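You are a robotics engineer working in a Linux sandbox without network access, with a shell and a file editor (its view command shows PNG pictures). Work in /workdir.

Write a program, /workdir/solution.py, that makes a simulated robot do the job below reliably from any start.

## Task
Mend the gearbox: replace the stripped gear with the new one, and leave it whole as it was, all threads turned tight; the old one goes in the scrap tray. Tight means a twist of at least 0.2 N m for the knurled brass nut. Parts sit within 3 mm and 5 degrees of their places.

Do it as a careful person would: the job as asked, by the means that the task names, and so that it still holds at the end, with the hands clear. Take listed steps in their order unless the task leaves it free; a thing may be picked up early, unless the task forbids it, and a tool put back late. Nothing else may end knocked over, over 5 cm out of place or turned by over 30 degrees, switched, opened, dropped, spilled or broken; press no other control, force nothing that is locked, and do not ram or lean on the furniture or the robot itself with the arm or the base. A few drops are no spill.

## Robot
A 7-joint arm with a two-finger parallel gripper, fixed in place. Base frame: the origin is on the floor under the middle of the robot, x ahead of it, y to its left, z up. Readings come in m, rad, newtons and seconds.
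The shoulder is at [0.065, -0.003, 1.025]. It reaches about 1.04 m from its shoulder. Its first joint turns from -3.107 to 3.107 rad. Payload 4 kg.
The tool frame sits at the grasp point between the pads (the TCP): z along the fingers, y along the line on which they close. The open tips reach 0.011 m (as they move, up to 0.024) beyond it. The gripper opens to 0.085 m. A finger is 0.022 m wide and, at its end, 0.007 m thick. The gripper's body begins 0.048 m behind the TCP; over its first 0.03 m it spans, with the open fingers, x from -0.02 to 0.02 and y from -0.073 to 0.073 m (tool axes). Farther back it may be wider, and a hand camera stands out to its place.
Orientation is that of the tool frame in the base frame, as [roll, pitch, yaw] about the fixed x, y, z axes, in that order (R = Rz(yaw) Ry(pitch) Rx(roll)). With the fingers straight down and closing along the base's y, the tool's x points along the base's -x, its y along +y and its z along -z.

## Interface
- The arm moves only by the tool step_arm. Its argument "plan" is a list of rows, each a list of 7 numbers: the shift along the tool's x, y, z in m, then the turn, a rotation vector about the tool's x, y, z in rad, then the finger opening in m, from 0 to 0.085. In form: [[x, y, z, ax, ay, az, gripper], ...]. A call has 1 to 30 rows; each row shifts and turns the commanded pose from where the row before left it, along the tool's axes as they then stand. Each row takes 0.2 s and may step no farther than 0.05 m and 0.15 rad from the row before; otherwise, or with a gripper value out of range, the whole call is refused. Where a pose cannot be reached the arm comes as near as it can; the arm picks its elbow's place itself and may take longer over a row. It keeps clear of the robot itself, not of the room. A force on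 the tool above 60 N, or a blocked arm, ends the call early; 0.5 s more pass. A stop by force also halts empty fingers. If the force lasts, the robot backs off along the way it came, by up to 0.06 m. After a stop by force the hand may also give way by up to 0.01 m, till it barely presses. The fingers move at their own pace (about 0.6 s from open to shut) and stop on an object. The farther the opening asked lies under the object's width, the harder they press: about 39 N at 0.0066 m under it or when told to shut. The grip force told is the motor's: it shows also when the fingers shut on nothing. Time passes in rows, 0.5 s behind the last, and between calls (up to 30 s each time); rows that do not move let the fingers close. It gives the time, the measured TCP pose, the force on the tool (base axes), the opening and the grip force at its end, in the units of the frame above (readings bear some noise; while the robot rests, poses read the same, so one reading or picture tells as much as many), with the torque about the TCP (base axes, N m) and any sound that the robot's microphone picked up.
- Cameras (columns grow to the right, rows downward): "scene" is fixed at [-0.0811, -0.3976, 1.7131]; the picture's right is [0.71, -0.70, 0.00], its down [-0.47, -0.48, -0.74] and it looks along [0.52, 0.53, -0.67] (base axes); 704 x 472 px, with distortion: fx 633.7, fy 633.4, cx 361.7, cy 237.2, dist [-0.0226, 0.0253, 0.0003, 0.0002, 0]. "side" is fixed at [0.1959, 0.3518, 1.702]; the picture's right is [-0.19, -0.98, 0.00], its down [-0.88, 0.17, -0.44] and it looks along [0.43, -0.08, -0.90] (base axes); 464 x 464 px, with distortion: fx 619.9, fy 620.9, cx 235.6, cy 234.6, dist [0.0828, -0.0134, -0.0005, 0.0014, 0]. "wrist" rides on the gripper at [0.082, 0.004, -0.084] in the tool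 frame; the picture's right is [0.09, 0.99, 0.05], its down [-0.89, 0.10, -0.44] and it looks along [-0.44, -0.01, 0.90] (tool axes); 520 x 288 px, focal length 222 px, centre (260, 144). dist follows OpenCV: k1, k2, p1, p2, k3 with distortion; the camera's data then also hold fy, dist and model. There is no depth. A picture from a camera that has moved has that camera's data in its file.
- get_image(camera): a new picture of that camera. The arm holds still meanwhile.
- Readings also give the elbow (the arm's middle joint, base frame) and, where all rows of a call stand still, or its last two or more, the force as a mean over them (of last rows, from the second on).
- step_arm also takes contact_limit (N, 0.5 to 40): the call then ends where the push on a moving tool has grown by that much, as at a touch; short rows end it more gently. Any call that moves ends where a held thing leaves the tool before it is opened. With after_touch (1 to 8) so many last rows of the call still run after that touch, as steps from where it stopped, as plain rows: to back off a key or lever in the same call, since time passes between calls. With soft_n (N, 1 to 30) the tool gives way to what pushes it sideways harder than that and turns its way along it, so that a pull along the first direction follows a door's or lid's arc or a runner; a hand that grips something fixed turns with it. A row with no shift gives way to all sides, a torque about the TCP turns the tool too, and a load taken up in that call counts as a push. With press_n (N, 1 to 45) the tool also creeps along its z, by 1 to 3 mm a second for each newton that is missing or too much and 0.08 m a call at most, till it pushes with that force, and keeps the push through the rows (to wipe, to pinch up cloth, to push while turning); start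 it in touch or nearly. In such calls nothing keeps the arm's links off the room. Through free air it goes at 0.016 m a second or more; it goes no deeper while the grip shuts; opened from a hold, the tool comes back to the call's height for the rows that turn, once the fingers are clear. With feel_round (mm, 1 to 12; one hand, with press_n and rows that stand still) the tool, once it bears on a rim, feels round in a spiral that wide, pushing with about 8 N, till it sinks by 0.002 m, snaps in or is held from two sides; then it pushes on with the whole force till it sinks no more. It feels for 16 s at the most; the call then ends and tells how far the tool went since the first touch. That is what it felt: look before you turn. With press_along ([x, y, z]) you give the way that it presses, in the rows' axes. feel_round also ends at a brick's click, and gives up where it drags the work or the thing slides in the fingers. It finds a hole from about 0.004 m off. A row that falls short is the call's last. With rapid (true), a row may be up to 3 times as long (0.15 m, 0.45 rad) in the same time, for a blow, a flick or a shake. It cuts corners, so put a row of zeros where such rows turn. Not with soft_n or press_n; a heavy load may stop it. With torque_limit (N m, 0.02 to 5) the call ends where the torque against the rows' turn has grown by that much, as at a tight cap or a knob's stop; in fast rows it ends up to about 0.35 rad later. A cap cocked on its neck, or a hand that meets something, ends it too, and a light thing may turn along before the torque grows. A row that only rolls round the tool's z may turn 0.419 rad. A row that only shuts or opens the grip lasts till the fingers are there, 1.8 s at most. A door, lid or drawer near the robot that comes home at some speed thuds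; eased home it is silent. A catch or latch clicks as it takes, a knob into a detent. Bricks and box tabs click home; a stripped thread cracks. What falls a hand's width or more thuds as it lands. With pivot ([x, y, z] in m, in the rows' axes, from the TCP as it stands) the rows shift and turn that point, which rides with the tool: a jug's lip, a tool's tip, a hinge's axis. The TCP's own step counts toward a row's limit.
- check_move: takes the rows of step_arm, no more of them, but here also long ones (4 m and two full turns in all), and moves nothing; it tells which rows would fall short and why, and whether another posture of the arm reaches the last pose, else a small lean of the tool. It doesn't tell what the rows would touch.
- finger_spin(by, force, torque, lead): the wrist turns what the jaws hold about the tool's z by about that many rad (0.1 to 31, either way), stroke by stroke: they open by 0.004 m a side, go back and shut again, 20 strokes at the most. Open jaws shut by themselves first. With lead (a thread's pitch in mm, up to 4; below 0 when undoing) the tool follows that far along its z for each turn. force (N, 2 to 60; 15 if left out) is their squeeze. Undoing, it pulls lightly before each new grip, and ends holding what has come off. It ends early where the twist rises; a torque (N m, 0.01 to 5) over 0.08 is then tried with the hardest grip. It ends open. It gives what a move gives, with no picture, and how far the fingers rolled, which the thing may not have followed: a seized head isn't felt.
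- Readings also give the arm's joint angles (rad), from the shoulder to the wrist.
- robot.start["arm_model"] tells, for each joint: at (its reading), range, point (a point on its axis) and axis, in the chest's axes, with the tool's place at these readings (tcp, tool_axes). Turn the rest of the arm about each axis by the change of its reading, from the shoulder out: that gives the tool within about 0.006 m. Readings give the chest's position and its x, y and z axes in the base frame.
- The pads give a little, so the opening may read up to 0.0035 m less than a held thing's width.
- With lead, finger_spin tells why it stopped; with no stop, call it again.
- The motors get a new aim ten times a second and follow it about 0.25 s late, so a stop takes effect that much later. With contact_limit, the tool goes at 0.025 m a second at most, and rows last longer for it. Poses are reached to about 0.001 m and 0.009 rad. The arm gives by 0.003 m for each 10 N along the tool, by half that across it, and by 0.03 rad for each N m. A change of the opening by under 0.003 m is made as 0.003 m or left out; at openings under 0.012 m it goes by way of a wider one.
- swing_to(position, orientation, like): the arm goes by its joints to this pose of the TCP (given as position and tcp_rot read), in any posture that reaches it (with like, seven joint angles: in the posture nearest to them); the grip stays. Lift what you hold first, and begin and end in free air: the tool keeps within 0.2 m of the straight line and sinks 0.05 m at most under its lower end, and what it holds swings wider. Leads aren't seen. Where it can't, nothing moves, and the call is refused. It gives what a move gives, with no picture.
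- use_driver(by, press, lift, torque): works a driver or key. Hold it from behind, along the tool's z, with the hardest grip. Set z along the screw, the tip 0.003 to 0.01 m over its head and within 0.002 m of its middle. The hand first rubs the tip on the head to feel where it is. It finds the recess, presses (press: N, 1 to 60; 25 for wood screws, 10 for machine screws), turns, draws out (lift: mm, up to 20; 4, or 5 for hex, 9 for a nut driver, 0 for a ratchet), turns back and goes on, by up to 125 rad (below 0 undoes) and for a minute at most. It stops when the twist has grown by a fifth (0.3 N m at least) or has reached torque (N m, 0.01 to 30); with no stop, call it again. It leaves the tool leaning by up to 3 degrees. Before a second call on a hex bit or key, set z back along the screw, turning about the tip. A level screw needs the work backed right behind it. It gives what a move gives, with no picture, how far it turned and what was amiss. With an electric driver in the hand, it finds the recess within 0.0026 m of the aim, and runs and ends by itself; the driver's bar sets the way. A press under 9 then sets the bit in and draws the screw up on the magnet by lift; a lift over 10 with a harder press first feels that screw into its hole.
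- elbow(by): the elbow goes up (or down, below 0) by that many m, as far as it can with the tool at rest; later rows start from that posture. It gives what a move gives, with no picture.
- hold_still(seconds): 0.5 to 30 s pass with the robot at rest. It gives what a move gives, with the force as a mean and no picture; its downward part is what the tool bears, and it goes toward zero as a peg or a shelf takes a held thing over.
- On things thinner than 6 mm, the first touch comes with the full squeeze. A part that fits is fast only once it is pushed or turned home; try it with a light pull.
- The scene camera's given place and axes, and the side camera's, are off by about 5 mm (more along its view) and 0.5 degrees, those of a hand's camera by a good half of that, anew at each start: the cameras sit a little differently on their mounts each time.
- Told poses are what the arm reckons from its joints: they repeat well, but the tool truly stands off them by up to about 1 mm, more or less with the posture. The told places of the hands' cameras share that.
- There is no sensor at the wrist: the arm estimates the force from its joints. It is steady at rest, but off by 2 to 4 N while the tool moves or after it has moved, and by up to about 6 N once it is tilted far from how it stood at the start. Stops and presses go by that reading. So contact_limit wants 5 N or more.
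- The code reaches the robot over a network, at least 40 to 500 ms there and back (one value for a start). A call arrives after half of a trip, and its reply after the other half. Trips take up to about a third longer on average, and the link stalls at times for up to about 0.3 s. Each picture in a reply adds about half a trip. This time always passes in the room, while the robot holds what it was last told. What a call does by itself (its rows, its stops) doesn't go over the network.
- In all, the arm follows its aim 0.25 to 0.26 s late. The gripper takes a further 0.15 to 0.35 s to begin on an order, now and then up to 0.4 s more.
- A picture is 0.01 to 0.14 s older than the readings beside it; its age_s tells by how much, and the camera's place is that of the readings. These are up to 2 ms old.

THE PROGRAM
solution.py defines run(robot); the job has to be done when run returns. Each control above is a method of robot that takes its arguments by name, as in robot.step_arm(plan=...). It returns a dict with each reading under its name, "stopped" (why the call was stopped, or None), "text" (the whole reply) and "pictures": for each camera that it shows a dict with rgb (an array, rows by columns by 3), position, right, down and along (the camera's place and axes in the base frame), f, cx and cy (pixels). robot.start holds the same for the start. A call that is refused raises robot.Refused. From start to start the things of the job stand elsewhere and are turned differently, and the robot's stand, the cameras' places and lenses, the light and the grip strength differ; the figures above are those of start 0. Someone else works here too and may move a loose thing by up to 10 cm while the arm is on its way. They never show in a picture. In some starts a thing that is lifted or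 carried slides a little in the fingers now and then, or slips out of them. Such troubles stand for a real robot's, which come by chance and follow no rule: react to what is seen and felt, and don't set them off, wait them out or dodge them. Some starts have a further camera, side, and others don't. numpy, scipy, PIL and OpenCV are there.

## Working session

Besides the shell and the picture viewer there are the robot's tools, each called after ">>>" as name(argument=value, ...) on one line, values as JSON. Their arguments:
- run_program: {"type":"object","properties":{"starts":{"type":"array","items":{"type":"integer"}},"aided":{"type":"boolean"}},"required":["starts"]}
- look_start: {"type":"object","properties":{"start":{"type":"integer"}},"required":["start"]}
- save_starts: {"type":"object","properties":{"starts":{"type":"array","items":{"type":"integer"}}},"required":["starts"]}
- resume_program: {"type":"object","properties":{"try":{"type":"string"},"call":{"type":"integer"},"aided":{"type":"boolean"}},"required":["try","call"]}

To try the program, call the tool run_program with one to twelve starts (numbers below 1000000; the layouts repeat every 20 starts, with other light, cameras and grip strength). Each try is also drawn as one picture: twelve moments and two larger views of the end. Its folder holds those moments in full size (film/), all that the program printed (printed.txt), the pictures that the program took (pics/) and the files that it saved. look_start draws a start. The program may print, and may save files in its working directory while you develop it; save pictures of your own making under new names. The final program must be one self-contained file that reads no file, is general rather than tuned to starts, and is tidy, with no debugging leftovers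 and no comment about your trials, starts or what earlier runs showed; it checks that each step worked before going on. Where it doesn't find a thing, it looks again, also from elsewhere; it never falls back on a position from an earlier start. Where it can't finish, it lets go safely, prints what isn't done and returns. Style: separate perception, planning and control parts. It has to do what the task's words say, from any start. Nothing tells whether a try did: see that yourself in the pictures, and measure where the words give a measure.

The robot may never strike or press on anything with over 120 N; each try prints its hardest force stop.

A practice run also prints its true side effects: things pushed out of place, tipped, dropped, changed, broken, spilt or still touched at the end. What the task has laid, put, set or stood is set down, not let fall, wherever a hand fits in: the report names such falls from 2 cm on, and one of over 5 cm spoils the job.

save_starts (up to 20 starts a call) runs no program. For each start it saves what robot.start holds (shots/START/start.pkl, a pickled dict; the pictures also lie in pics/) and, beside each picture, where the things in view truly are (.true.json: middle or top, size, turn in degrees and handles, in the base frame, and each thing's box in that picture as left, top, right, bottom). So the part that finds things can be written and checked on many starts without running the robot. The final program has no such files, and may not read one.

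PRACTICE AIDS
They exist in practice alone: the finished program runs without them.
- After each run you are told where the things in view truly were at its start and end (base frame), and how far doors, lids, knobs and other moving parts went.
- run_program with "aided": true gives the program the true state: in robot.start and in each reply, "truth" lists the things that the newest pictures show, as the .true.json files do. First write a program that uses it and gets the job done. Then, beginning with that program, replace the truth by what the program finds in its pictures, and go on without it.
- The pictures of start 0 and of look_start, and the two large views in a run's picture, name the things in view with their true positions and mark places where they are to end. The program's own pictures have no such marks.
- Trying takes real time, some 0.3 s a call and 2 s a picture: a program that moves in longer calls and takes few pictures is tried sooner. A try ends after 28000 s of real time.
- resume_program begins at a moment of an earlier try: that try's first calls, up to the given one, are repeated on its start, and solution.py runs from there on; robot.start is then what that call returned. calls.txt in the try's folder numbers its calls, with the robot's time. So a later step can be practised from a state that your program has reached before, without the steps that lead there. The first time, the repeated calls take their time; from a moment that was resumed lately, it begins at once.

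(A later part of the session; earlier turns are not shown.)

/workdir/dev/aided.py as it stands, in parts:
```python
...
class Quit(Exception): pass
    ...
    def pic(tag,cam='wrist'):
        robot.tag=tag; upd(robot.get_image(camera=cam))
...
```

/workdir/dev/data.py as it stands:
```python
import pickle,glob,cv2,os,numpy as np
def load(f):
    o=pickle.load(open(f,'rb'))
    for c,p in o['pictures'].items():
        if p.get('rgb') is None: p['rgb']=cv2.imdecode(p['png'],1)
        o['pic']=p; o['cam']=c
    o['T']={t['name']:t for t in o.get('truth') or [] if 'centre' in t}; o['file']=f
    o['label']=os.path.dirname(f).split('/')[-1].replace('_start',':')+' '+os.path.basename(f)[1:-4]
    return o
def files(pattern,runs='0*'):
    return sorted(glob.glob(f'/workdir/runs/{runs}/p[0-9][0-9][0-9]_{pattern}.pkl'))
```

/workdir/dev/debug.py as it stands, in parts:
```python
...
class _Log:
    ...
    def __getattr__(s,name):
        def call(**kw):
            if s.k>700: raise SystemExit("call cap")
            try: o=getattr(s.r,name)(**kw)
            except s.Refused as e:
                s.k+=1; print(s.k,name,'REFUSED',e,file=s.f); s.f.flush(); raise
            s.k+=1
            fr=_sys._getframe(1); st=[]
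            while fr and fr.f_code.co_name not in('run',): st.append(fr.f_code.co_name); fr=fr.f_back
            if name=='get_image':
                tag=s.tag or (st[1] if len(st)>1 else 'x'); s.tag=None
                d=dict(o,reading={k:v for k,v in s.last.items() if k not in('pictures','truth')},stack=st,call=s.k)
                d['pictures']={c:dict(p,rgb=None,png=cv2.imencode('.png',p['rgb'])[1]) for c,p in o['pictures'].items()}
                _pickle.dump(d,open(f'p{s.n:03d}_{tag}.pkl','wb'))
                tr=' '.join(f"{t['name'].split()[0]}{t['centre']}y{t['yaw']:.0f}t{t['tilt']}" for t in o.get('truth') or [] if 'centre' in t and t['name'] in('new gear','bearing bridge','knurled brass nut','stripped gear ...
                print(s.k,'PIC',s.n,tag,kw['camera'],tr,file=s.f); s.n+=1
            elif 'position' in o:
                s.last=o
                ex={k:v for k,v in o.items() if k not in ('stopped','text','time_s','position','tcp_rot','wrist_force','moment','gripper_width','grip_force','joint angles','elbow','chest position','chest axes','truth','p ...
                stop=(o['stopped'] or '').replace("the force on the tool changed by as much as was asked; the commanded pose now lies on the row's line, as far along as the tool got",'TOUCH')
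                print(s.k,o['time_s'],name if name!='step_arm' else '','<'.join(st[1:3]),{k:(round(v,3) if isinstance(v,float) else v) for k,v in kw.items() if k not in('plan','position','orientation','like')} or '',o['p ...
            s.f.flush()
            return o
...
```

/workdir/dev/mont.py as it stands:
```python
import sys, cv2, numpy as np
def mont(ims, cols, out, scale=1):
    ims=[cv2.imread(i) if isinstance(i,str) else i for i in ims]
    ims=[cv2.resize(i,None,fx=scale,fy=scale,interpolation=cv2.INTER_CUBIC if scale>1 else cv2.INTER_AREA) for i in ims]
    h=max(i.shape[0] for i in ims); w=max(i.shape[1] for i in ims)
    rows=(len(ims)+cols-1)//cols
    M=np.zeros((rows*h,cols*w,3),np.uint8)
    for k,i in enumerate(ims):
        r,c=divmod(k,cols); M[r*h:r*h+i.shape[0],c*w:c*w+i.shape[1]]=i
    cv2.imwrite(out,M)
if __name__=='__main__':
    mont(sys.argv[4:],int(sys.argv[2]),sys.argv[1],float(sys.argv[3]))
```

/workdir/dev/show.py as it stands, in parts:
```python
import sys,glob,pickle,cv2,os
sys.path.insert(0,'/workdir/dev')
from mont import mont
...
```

View /workdir/view/a.png

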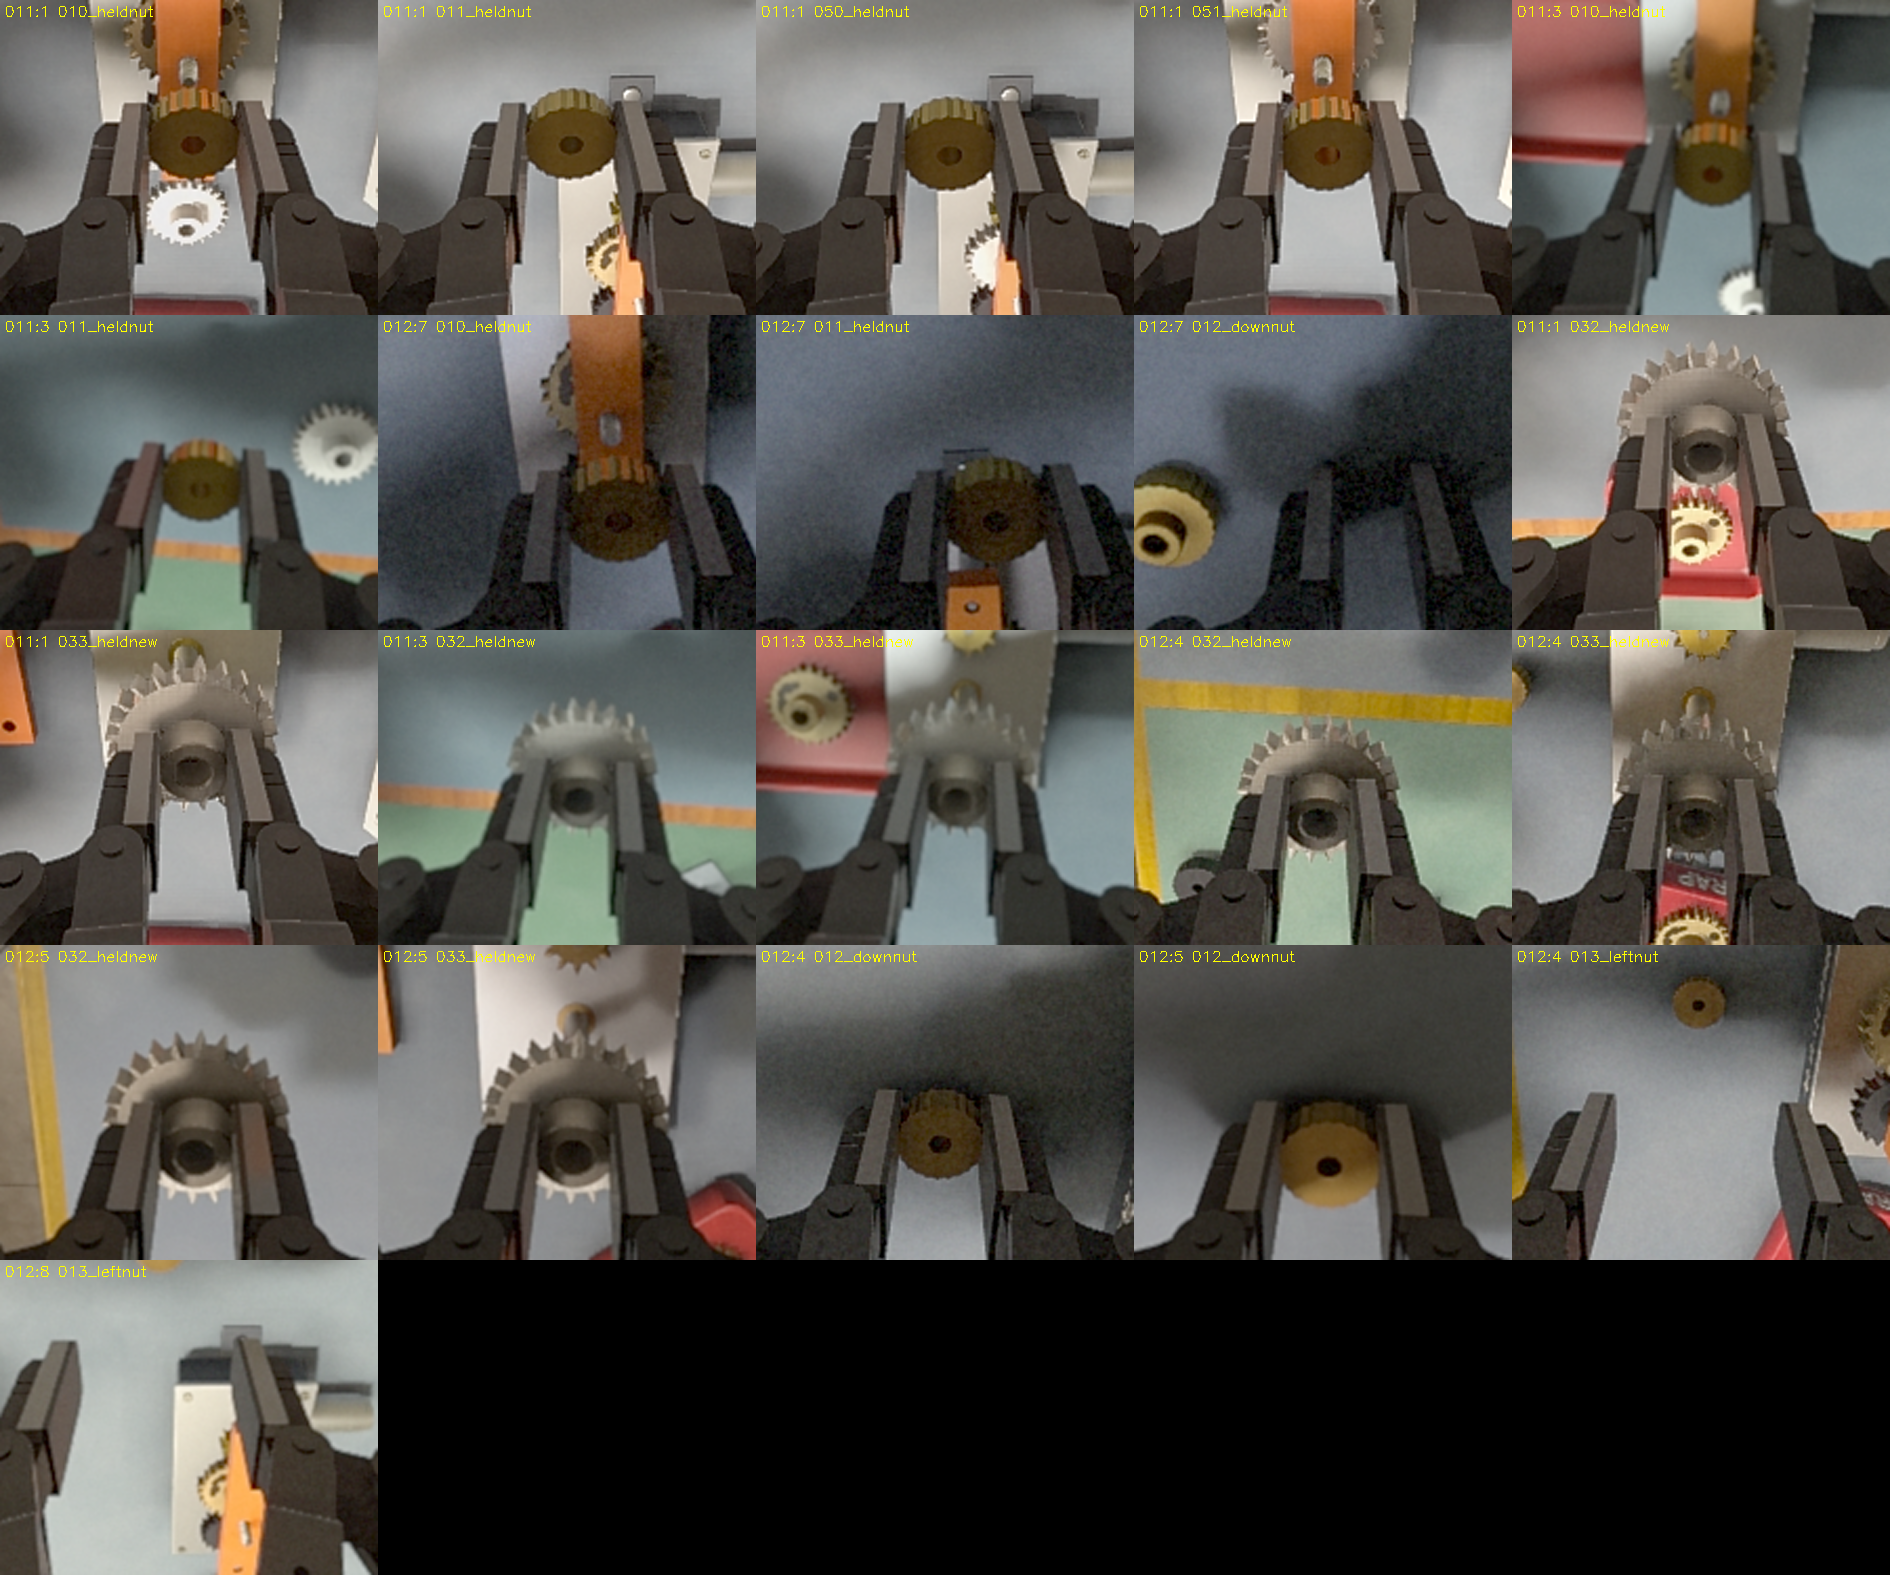

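```bash
cd /workdir
cat > dev/src/10_geometry.py <<'E'
"""Mend the gearbox: swap its stripped middle gear for the new one and close it up again.

The file has five parts: geometry, perception, planning, control and the job itself.
Lengths are in metres, angles in radians and places in the robot's base frame.
"""
from dataclasses import dataclass, field, replace

import cv2
import numpy as np
from scipy import ndimage
from scipy.spatial.transform import Rotation

# ======================================================================================
# Geometry: frames, and the shapes of the parts at unit scale
# ======================================================================================

UP = np.array([0.0, 0.0, 1.0])


class Unfinished(Exception):
    """A step could not be brought to its end."""


def turn(rotation_vector):
    return cv2.Rodrigues(np.asarray(rotation_vector, float))[0]


def wrap(angle, period=2 * np.pi):
    return (angle + period / 2) % period - period / 2


def unit(vector):
    return vector / np.maximum(np.linalg.norm(vector, axis=-1, keepdims=True), 1e-12)


def heading(angle):
    return np.array([np.cos(angle), np.sin(angle), 0.0])


def bearing(vector):
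    return float(np.arctan2(vector[1], vector[0]))


def at_height(point, z):
    return np.array([point[0], point[1], z])


def apart(a, b):
    """Distance between two points as seen from above."""
    return float(np.hypot(a[0] - b[0], a[1] - b[1]))


def arc(start, end):
    """The shortest rotation vector that takes one direction to another."""
    axis = np.cross(start, end)
    return unit(axis) * np.arctan2(np.linalg.norm(axis), start @ end)


def circle(radius, count=32, centre=(0.0, 0.0)):
    angles = np.arange(count) * 2 * np.pi / count
    return np.column_stack([np.cos(angles), np.sin(angles)]) * radius + centre


def oblong(x0, x1, half_width):
    return np.array([[x0, -half_width], [x1, -half_width], [x1, half_width], [x0, half_width]])


def raised(flat, z):
    return np.column_stack([flat, np.full(len(flat), z)])


@dataclass(frozen=True)
class Frame:
    """The place, attitude and scale of a thing."""
    origin: np.ndarray
    axes: np.ndarray = field(default_factory=lambda: np.eye(3))
    scale: float = 1.0

    def to_world(self, points):
        return self.scale * np.asarray(points, float) @ self.axes.T + self.origin

    def to_local(self, points):
        return (np.asarray(points, float) - self.origin) @ self.axes / self.scale

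    def nudged(self, change):
        """Shifted by change[:3] and turned about its origin by change[3:6]."""
        return Frame(self.origin + change[:3], turn(change[3:6]) @ self.axes, self.scale)

    @property
    def yaw(self):
        return bearing(self.axes[:, 0])

    @property
    def tilt(self):
        return float(np.arccos(np.clip(self.axes[2, 2], -1, 1)))


class Shape:
    """A body of upright convex prisms, kept as points along its edges."""

    def __init__(self, spacing=0.003):
        self.spacing = spacing
        self.edges = np.zeros((0, 4, 3))  # point, tangent and the normals of the two faces
        self.rounded = np.zeros(0, bool)  # such an edge shows only as an outline
        self.solids = []
        self.corners = np.zeros((0, 3))

    def _edge(self, start, end, face_a, face_b, rounded=False):
        count = max(1, round(np.linalg.norm(end - start) / self.spacing))
        rows = [[start + (end - start) * (k + 0.5) / count, unit(end - start), face_a, face_b]
                for k in range(count)]
        self.edges = np.concatenate([self.edges, rows])
        self.rounded = np.concatenate([self.rounded, [rounded] * count])

    def prism(self, outline, z0, z1, foot=True, top=True):
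        low, high = raised(outline, z0), raised(outline, z1)
        walls = unit(np.cross(np.roll(low, -1, axis=0) - low, UP))
        for k, wall in enumerate(walls):
            following = (k + 1) % len(walls)
            if top:
                self._edge(high[k], high[following], UP, wall)
                self._edge(low[k], high[k], walls[k - 1], wall, rounded=True)
            if foot:
                self._edge(low[k], low[following], -UP, wall)
        offsets = np.concatenate([np.sum(walls * low, axis=1), [z1, -z0]])
        self.solids.append((np.vstack([walls, UP, -UP]), offsets - 1e-4))
        self.corners = np.vstack([self.corners, low, high])
        return self

    def marking(self, outline, z, facing=1):
        """A closed line in a level face, such as the mouth of a bore."""
        points = raised(outline, z)
        for start, end in zip(points, np.roll(points, -1, axis=0)):
            self._edge(start, end, facing * UP, facing * UP)
        return self

    def seen_from(self, eye):
        """Points and tangents of the edges that show from a place in the body's frame."""
        rays = eye - self.edges[:, 0]
        facing = np.einsum("nk,nfk->nf", unit(rays), self.edges[:, 2:])
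        shown = np.where(self.rounded, facing[:, 0] * facing[:, 1] < 0, facing.max(axis=1) > 0.12)
        points, tangents, rays = self.edges[shown, 0], self.edges[shown, 1], rays[shown]
        clear = np.ones(len(points), bool)
        for normals, offsets in self.solids:
            rate = rays @ normals.T + 1e-12
            reach = (offsets - points @ normals.T) / rate
            enters = np.where(rate < 0, reach, 0).max(axis=1)
            clear &= enters >= np.where(rate > 0, reach, 1).min(axis=1)
        return points[clear], tangents[clear]


E
cat > dev/src/20_pictures.py <<'E'
# ======================================================================================
# Perception: pictures, and fitting shapes to their edges
# ======================================================================================

def sample(image, pixels, interpolation=cv2.INTER_LINEAR):
    """Image values at an array of (column, row) places."""
    flat = np.clip(pixels, -5, 5000).reshape(-1, 2).astype(np.float32)
    padded = np.pad(flat, ((0, -len(flat) % 1024 or 1024), (0, 0))).reshape(-1, 1024, 2)
    values = cv2.remap(image, padded, None, interpolation, borderMode=cv2.BORDER_REPLICATE)
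    values = values.reshape(-1, *image.shape[2:])[:len(flat)]
    return values.reshape(*pixels.shape[:-1], *image.shape[2:])


class Picture:
    """A camera frame with its projection. The mount correction is in the camera's axes."""

    def __init__(self, data, mount=np.zeros(6)):
        self.rgb = cv2.GaussianBlur(np.asarray(data["rgb"], np.float32)[..., :3], (0, 0), 0.6)
        axes = np.column_stack([data["right"], data["down"], data["along"]])
        self.told = Frame(np.array(data["position"], float), Rotation.from_matrix(axes).as_matrix())
        self.focal = np.array([data["f"], data.get("fy", data["f"])], float)
        self.centre = np.array([data["cx"], data["cy"]], float) - 0.5
        self.distortion = np.array(data.get("dist", []), float)
        self.usable = np.zeros(self.rgb.shape[:2], np.float32)
        self.usable[2:-2, 2:-2] = 1
        self.remount(mount)

        # Edge direction as a doubled angle, weighted by how plain the edge is.
        across = cv2.Sobel(self.rgb, cv2.CV_32F, 1, 0, scale=1 / 8)
        down = cv2.Sobel(self.rgb, cv2.CV_32F, 0, 1, scale=1 / 8)
        xx, yy, xy = (np.sum(v, axis=2) for v in (across * across, down * down, across * down))
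        self.slope = np.sqrt(xx + yy)
        self.grain = float(np.percentile(self.slope, 35))
        self.light = cv2.GaussianBlur(self.rgb.mean(axis=2), (0, 0), 2.5)
        faint = 0.05 * self.light + 1.5 * self.grain + 0.3
        self.edges = np.dstack([xx - yy, 2 * xy]) / (xx + yy + faint ** 2)[..., None]

    def remount(self, mount):
        self.eye = self.told.to_world(mount[:3])
        self.axes = self.told.axes @ turn(mount[3:])

    def project(self, points):
        local = (points - self.eye) @ self.axes
        flat = local[..., :2] / np.maximum(local[..., 2:], 1e-3)
        if self.distortion.size >= 5:
            k1, k2, p1, p2, k3 = self.distortion[:5]
            x, y = np.moveaxis(np.clip(flat, -0.9, 0.9), -1, 0)
            r2 = x * x + y * y
            skew = np.stack([2 * p1 * x * y + p2 * (r2 + 2 * x * x),
                             2 * p2 * x * y + p1 * (r2 + 2 * y * y)], axis=-1)
            flat = flat * (1 + r2 * (k1 + r2 * (k2 + r2 * k3)))[..., None] + skew
        return flat * self.focal + self.centre

    def hide(self, points):
        """Leave out the part of the picture that a convex body covers."""
        pixels = np.clip(self.project(points), -3000, 3000).astype(np.int32)
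        cv2.fillConvexPoly(self.usable, cv2.convexHull(pixels), 0)

    def shows(self, pixels):
        return sample(self.usable, pixels, cv2.INTER_NEAREST) > 0.5

    def colours(self, points):
        return sample(self.rgb, self.project(points))

    def outline(self, shape, frame):
        """A shape's visible edges: their points in its frame, pixels and pixel normals."""
        points, tangents = shape.seen_from(frame.to_local(self.eye))
        pixels = self.project(frame.to_world(points))
        along = unit(self.project(frame.to_world(points + 1e-4 * tangents)) - pixels)
        return points, pixels, np.column_stack([along[:, 1], -along[:, 0]])

    def agreement(self, pixels, normals):
        """From -1 to 1: how well the picture's edges run with the given ones."""
        x, y = normals[..., 0], normals[..., 1]
        found = sample(self.edges, pixels)
        return (found[..., 0] * (x * x - y * y) + found[..., 1] * 2 * x * y) * self.shows(pixels)

    def nearest_edges(self, pixels, normals, reach):
        """The edge found along each normal within so many pixels, and its weight."""
        offsets = np.arange(-reach - 0.75, reach + 0.8, 0.25)
        lines = pixels[:, None] + offsets[:, None] * normals[:, None]
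        beside = (normals[:, ::-1] * [0.7, -0.7])[:, None]
        profile = sum(sample(self.rgb, lines + k * beside, cv2.INTER_CUBIC) for k in (-1, 0, 1)) / 3
        slope = np.linalg.norm(profile[:, 4:] - profile[:, :-4], axis=2)
        slope = ndimage.gaussian_filter1d(slope, 1.2, axis=1, mode="nearest")
        before, here, after, offsets = slope[:, :-2], slope[:, 1:-1], slope[:, 2:], offsets[3:-3]
        merit = np.sqrt(here) * np.exp(-0.8 * (offsets / reach) ** 2) * (here > np.maximum(before, after))
        best = np.arange(len(pixels)), merit.argmax(axis=1)
        bend = np.maximum(2 * here[best] - before[best] - after[best], 1e-6)
        shift = offsets[best[1]] + 0.125 * np.clip((after[best] - before[best]) / bend, -1, 1)
        found = pixels + shift[:, None] * normals
        return found, np.clip(self.agreement(found, normals), 0, 1) * (merit[best] > 0)


def fit_edges(pictures, arrange, spread, reaches=(5, 3, 2, 1.5)):
    """Find the numbers at which shapes lie on the pictures' edges.

    arrange(numbers) lists (shape, frame) pairs; spread tells how far from zero each
    number is likely to be.
    """
    spread = np.asarray(spread, float)
    free = np.flatnonzero(spread)
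    numbers = np.zeros(len(spread))
    for reach in reaches:
        matches, weights = [], []
        for index, (shape, frame) in enumerate(arrange(numbers)):
            for picture in pictures:
                points, pixels, normals = picture.outline(shape, frame)
                found, weight = picture.nearest_edges(pixels, normals, reach)
                matches.append((picture, index, points, normals, found))
                weights.append(weight)

        def misses(trial):
            frames = [frame for _, frame in arrange(trial)]
            return np.concatenate([
                np.sum((picture.project(frames[index].to_world(points)) - found) * normals, axis=1)
                for picture, index, points, normals, found in matches])

        miss = misses(numbers)
        slopes = np.column_stack([(misses(numbers + 1e-3 * row) - miss) * 1e3
                                  for row in np.diag(spread)[free]])
        step = np.zeros(len(free))
        for _ in range(8):
            weight = np.concatenate(weights) / (1 + ((miss + slopes @ step) / (0.3 * reach)) ** 2)
            normal = slopes.T @ (slopes * weight[:, None]) + np.eye(len(free))
            step = -np.linalg.solve(normal, slopes.T @ (weight * miss) + numbers[free] / spread[free])
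        numbers[free] += step * spread[free]
    return numbers


def edge_score(pictures, shape, frame):
    """From -1 to 1: how much of a shape's outline the pictures bear out."""
    total = count = 0.0
    for picture in pictures:
        _, pixels, normals = picture.outline(shape, frame)
        total += picture.agreement(pixels, normals).sum()
        count += max(picture.shows(pixels).sum(), 0.7 * len(pixels))
    return total / max(count, 1)


E
cat > dev/src.py <<'E'
import glob,sys
sys.path.insert(0,'/workdir/dev')
for _f in sorted(glob.glob('/workdir/dev/src/*.py')): exec(compile(open(_f).read(),_f,'exec'))
from data import load,files
from mont import mont
np.set_printoptions(precision=2,suppress=True,linewidth=220)
def overlay(pic,items,scale=3,pad=25,label='',gamma=0.7,size=None):
    px=np.vstack([pic.outline(s,f)[1] for s,f in items])
    c=(px.min(0)+px.max(0))/2; h=(px.max(0)-px.min(0))/2+pad
    if size: scale=size/(2*h.max()); h=np.array([h.max()]*2)
    M=np.array([[scale,0,-(c[0]-h[0])*scale],[0,scale,-(c[1]-h[1])*scale]])
    im=cv2.warpAffine(pic.rgb,M,(int(2*h[0]*scale),int(2*h[1]*scale)),flags=cv2.INTER_CUBIC)
    im=(255*(np.clip(im,0,255)/255)**gamma).astype(np.uint8)[...,::-1].copy()
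    for p in px[pic.shows(px)]: cv2.circle(im,tuple(np.round((p-c+h)*scale*16).astype(int)),12,(0,255,0),-1,cv2.LINE_AA,4)
    cv2.putText(im,label,(3,12),0,0.4,(0,255,255),1)
    return im
E
cat > dev/t_rect.py <<'E'
from src import *
ims=[]
for run,tag,dz in (('012_start20','004',0),('012_start20','004',-0.032),):
    o=load(glob.glob(f'/workdir/runs/{run}/p{tag}_*')[0]); T=o['T']; p=Picture(o['pic'])
    b=T['bearing bridge']; F=Frame(at_height(T['knurled brass nut']['centre'],b['foot_top_z'][1]),turn(UP*np.radians(b['yaw'])))
    g=np.stack(np.meshgrid(np.arange(-0.1,0.1,0.00025),np.arange(0.08,-0.06,-0.00025),[dz]),-1)[:,:,0]
    im=np.clip(p.colours(F.to_world(g)),0,255).astype(np.uint8)[...,::-1].copy(); im[::40,::4]=255; im[::4,::40]=255; im[320,:]=0; im[:,400]=0; ims.append(im)
mont(ims,2,'/workdir/view/a.png')
E
python3 dev/t_rect.py
```

```text
(no output)
```

View /workdir/view/a.png

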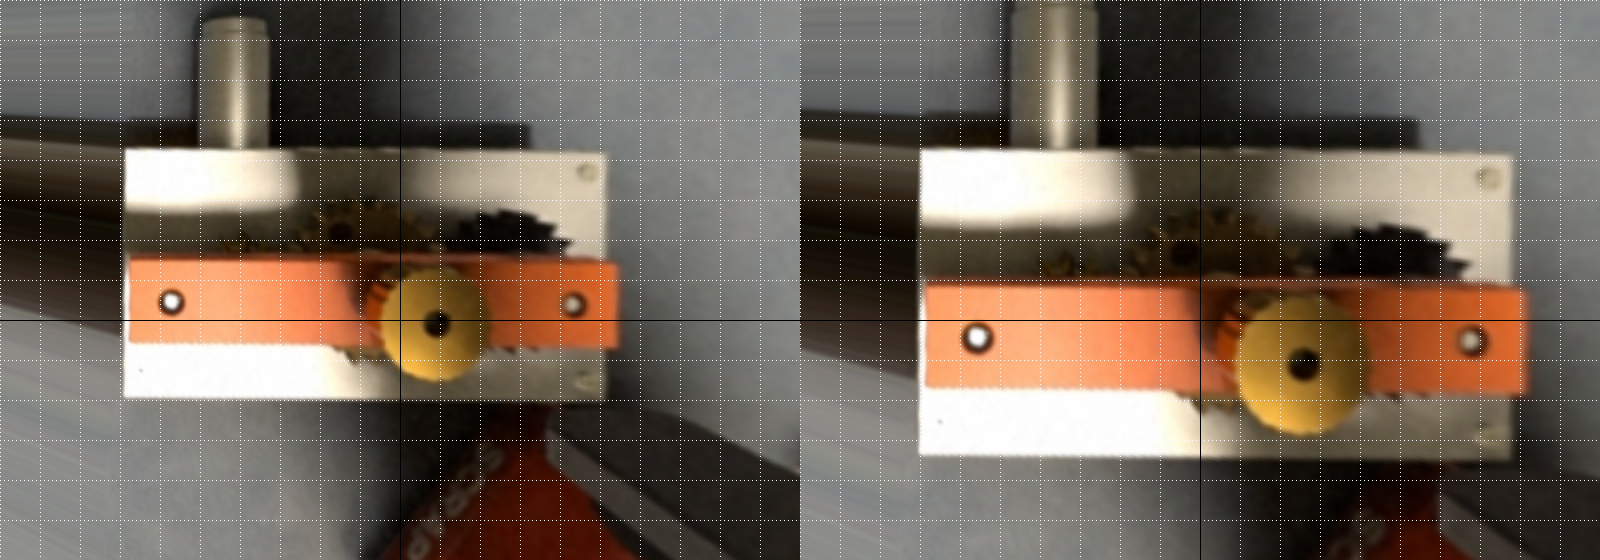

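```bash
cd /workdir && ls -R dev | head -40 && cat dev/src/10_geometry.py
```

```text
dev:
aided.py
arm0.py
data.py
debug.py
lib0.py
mont.py
show.py
src
src.py
t_rect.py

dev/src:
10_geometry.py
20_pictures.py
"""Mend the gearbox: swap its stripped middle gear for the new one and close it up again.

The file has five parts: geometry, perception, planning, control and the job itself.
Lengths are in metres, angles in radians and places in the robot's base frame.
"""
from dataclasses import dataclass, field, replace

import cv2
import numpy as np
from scipy import ndimage
from scipy.spatial.transform import Rotation

# ======================================================================================
# Geometry: frames, and the shapes of the parts at unit scale
# ======================================================================================

UP = np.array([0.0, 0.0, 1.0])


class Unfinished(Exception):
    """A step could not be brought to its end."""


def turn(rotation_vector):
    return cv2.Rodrigues(np.asarray(rotation_vector, float))[0]


def wrap(angle, period=2 * np.pi):
    return (angle + period / 2) % period - period / 2


def unit(vector):
    return vector / np.maximum(np.linalg.norm(vector, axis=-1, keepdims=True), 1e-12)


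def heading(angle):
    return np.array([np.cos(angle), np.sin(angle), 0.0])


def bearing(vector):
    return float(np.arctan2(vector[1], vector[0]))


def at_height(point, z):
    return np.array([point[0], point[1], z])


def apart(a, b):
    """Distance between two points as seen from above."""
    return float(np.hypot(a[0] - b[0], a[1] - b[1]))


def arc(start, end):
    """The shortest rotation vector that takes one direction to another."""
    axis = np.cross(start, end)
    return unit(axis) * np.arctan2(np.linalg.norm(axis), start @ end)


def circle(radius, count=32, centre=(0.0, 0.0)):
    angles = np.arange(count) * 2 * np.pi / count
    return np.column_stack([np.cos(angles), np.sin(angles)]) * radius + centre


def oblong(x0, x1, half_width):
    return np.array([[x0, -half_width], [x1, -half_width], [x1, half_width], [x0, half_width]])


def raised(flat, z):
    return np.column_stack([flat, np.full(len(flat), z)])


@dataclass(frozen=True)
class Frame:
    """The place, attitude and scale of a thing."""
    origin: np.ndarray
    axes: np.ndarray = field(default_factory=lambda: np.eye(3))
    scale: float = 1.0

    def to_world(self, points):
        return self.scale * np.asarray(points, float) @ self.axes.T + self.origin

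    def to_local(self, points):
        return (np.asarray(points, float) - self.origin) @ self.axes / self.scale

    def nudged(self, change):
        """Shifted by change[:3] and turned about its origin by change[3:6]."""
        return Frame(self.origin + change[:3], turn(change[3:6]) @ self.axes, self.scale)

    @property
    def yaw(self):
        return bearing(self.axes[:, 0])

    @property
    def tilt(self):
        return float(np.arccos(np.clip(self.axes[2, 2], -1, 1)))


class Shape:
    """A body of upright convex prisms, kept as points along its edges."""

    def __init__(self, spacing=0.003):
        self.spacing = spacing
        self.edges = np.zeros((0, 4, 3))  # point, tangent and the normals of the two faces
        self.rounded = np.zeros(0, bool)  # such an edge shows only as an outline
        self.solids = []
        self.corners = np.zeros((0, 3))

    def _edge(self, start, end, face_a, face_b, rounded=False):
        count = max(1, round(np.linalg.norm(end - start) / self.spacing))
        rows = [[start + (end - start) * (k + 0.5) / count, unit(end - start), face_a, face_b]
                for k in range(count)]
        self.edges = np.concatenate([self.edges, rows])
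        self.rounded = np.concatenate([self.rounded, [rounded] * count])

    def prism(self, outline, z0, z1, foot=True, top=True):
        low, high = raised(outline, z0), raised(outline, z1)
        walls = unit(np.cross(np.roll(low, -1, axis=0) - low, UP))
        for k, wall in enumerate(walls):
            following = (k + 1) % len(walls)
            if top:
                self._edge(high[k], high[following], UP, wall)
                self._edge(low[k], high[k], walls[k - 1], wall, rounded=True)
            if foot:
                self._edge(low[k], low[following], -UP, wall)
        offsets = np.concatenate([np.sum(walls * low, axis=1), [z1, -z0]])
        self.solids.append((np.vstack([walls, UP, -UP]), offsets - 1e-4))
        self.corners = np.vstack([self.corners, low, high])
        return self

    def marking(self, outline, z, facing=1):
        """A closed line in a level face, such as the mouth of a bore."""
        points = raised(outline, z)
        for start, end in zip(points, np.roll(points, -1, axis=0)):
            self._edge(start, end, facing * UP, facing * UP)
        return self

    def seen_from(self, eye):
        """Points and tangents of the edges that show from a place in the body's frame."""
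        rays = eye - self.edges[:, 0]
        facing = np.einsum("nk,nfk->nf", unit(rays), self.edges[:, 2:])
        shown = np.where(self.rounded, facing[:, 0] * facing[:, 1] < 0, facing.max(axis=1) > 0.12)
        points, tangents, rays = self.edges[shown, 0], self.edges[shown, 1], rays[shown]
        clear = np.ones(len(points), bool)
        for normals, offsets in self.solids:
            rate = rays @ normals.T + 1e-12
            reach = (offsets - points @ normals.T) / rate
            enters = np.where(rate < 0, reach, 0).max(axis=1)
            clear &= enters >= np.where(rate > 0, reach, 1).min(axis=1)
        return points[clear], tangents[clear]
```

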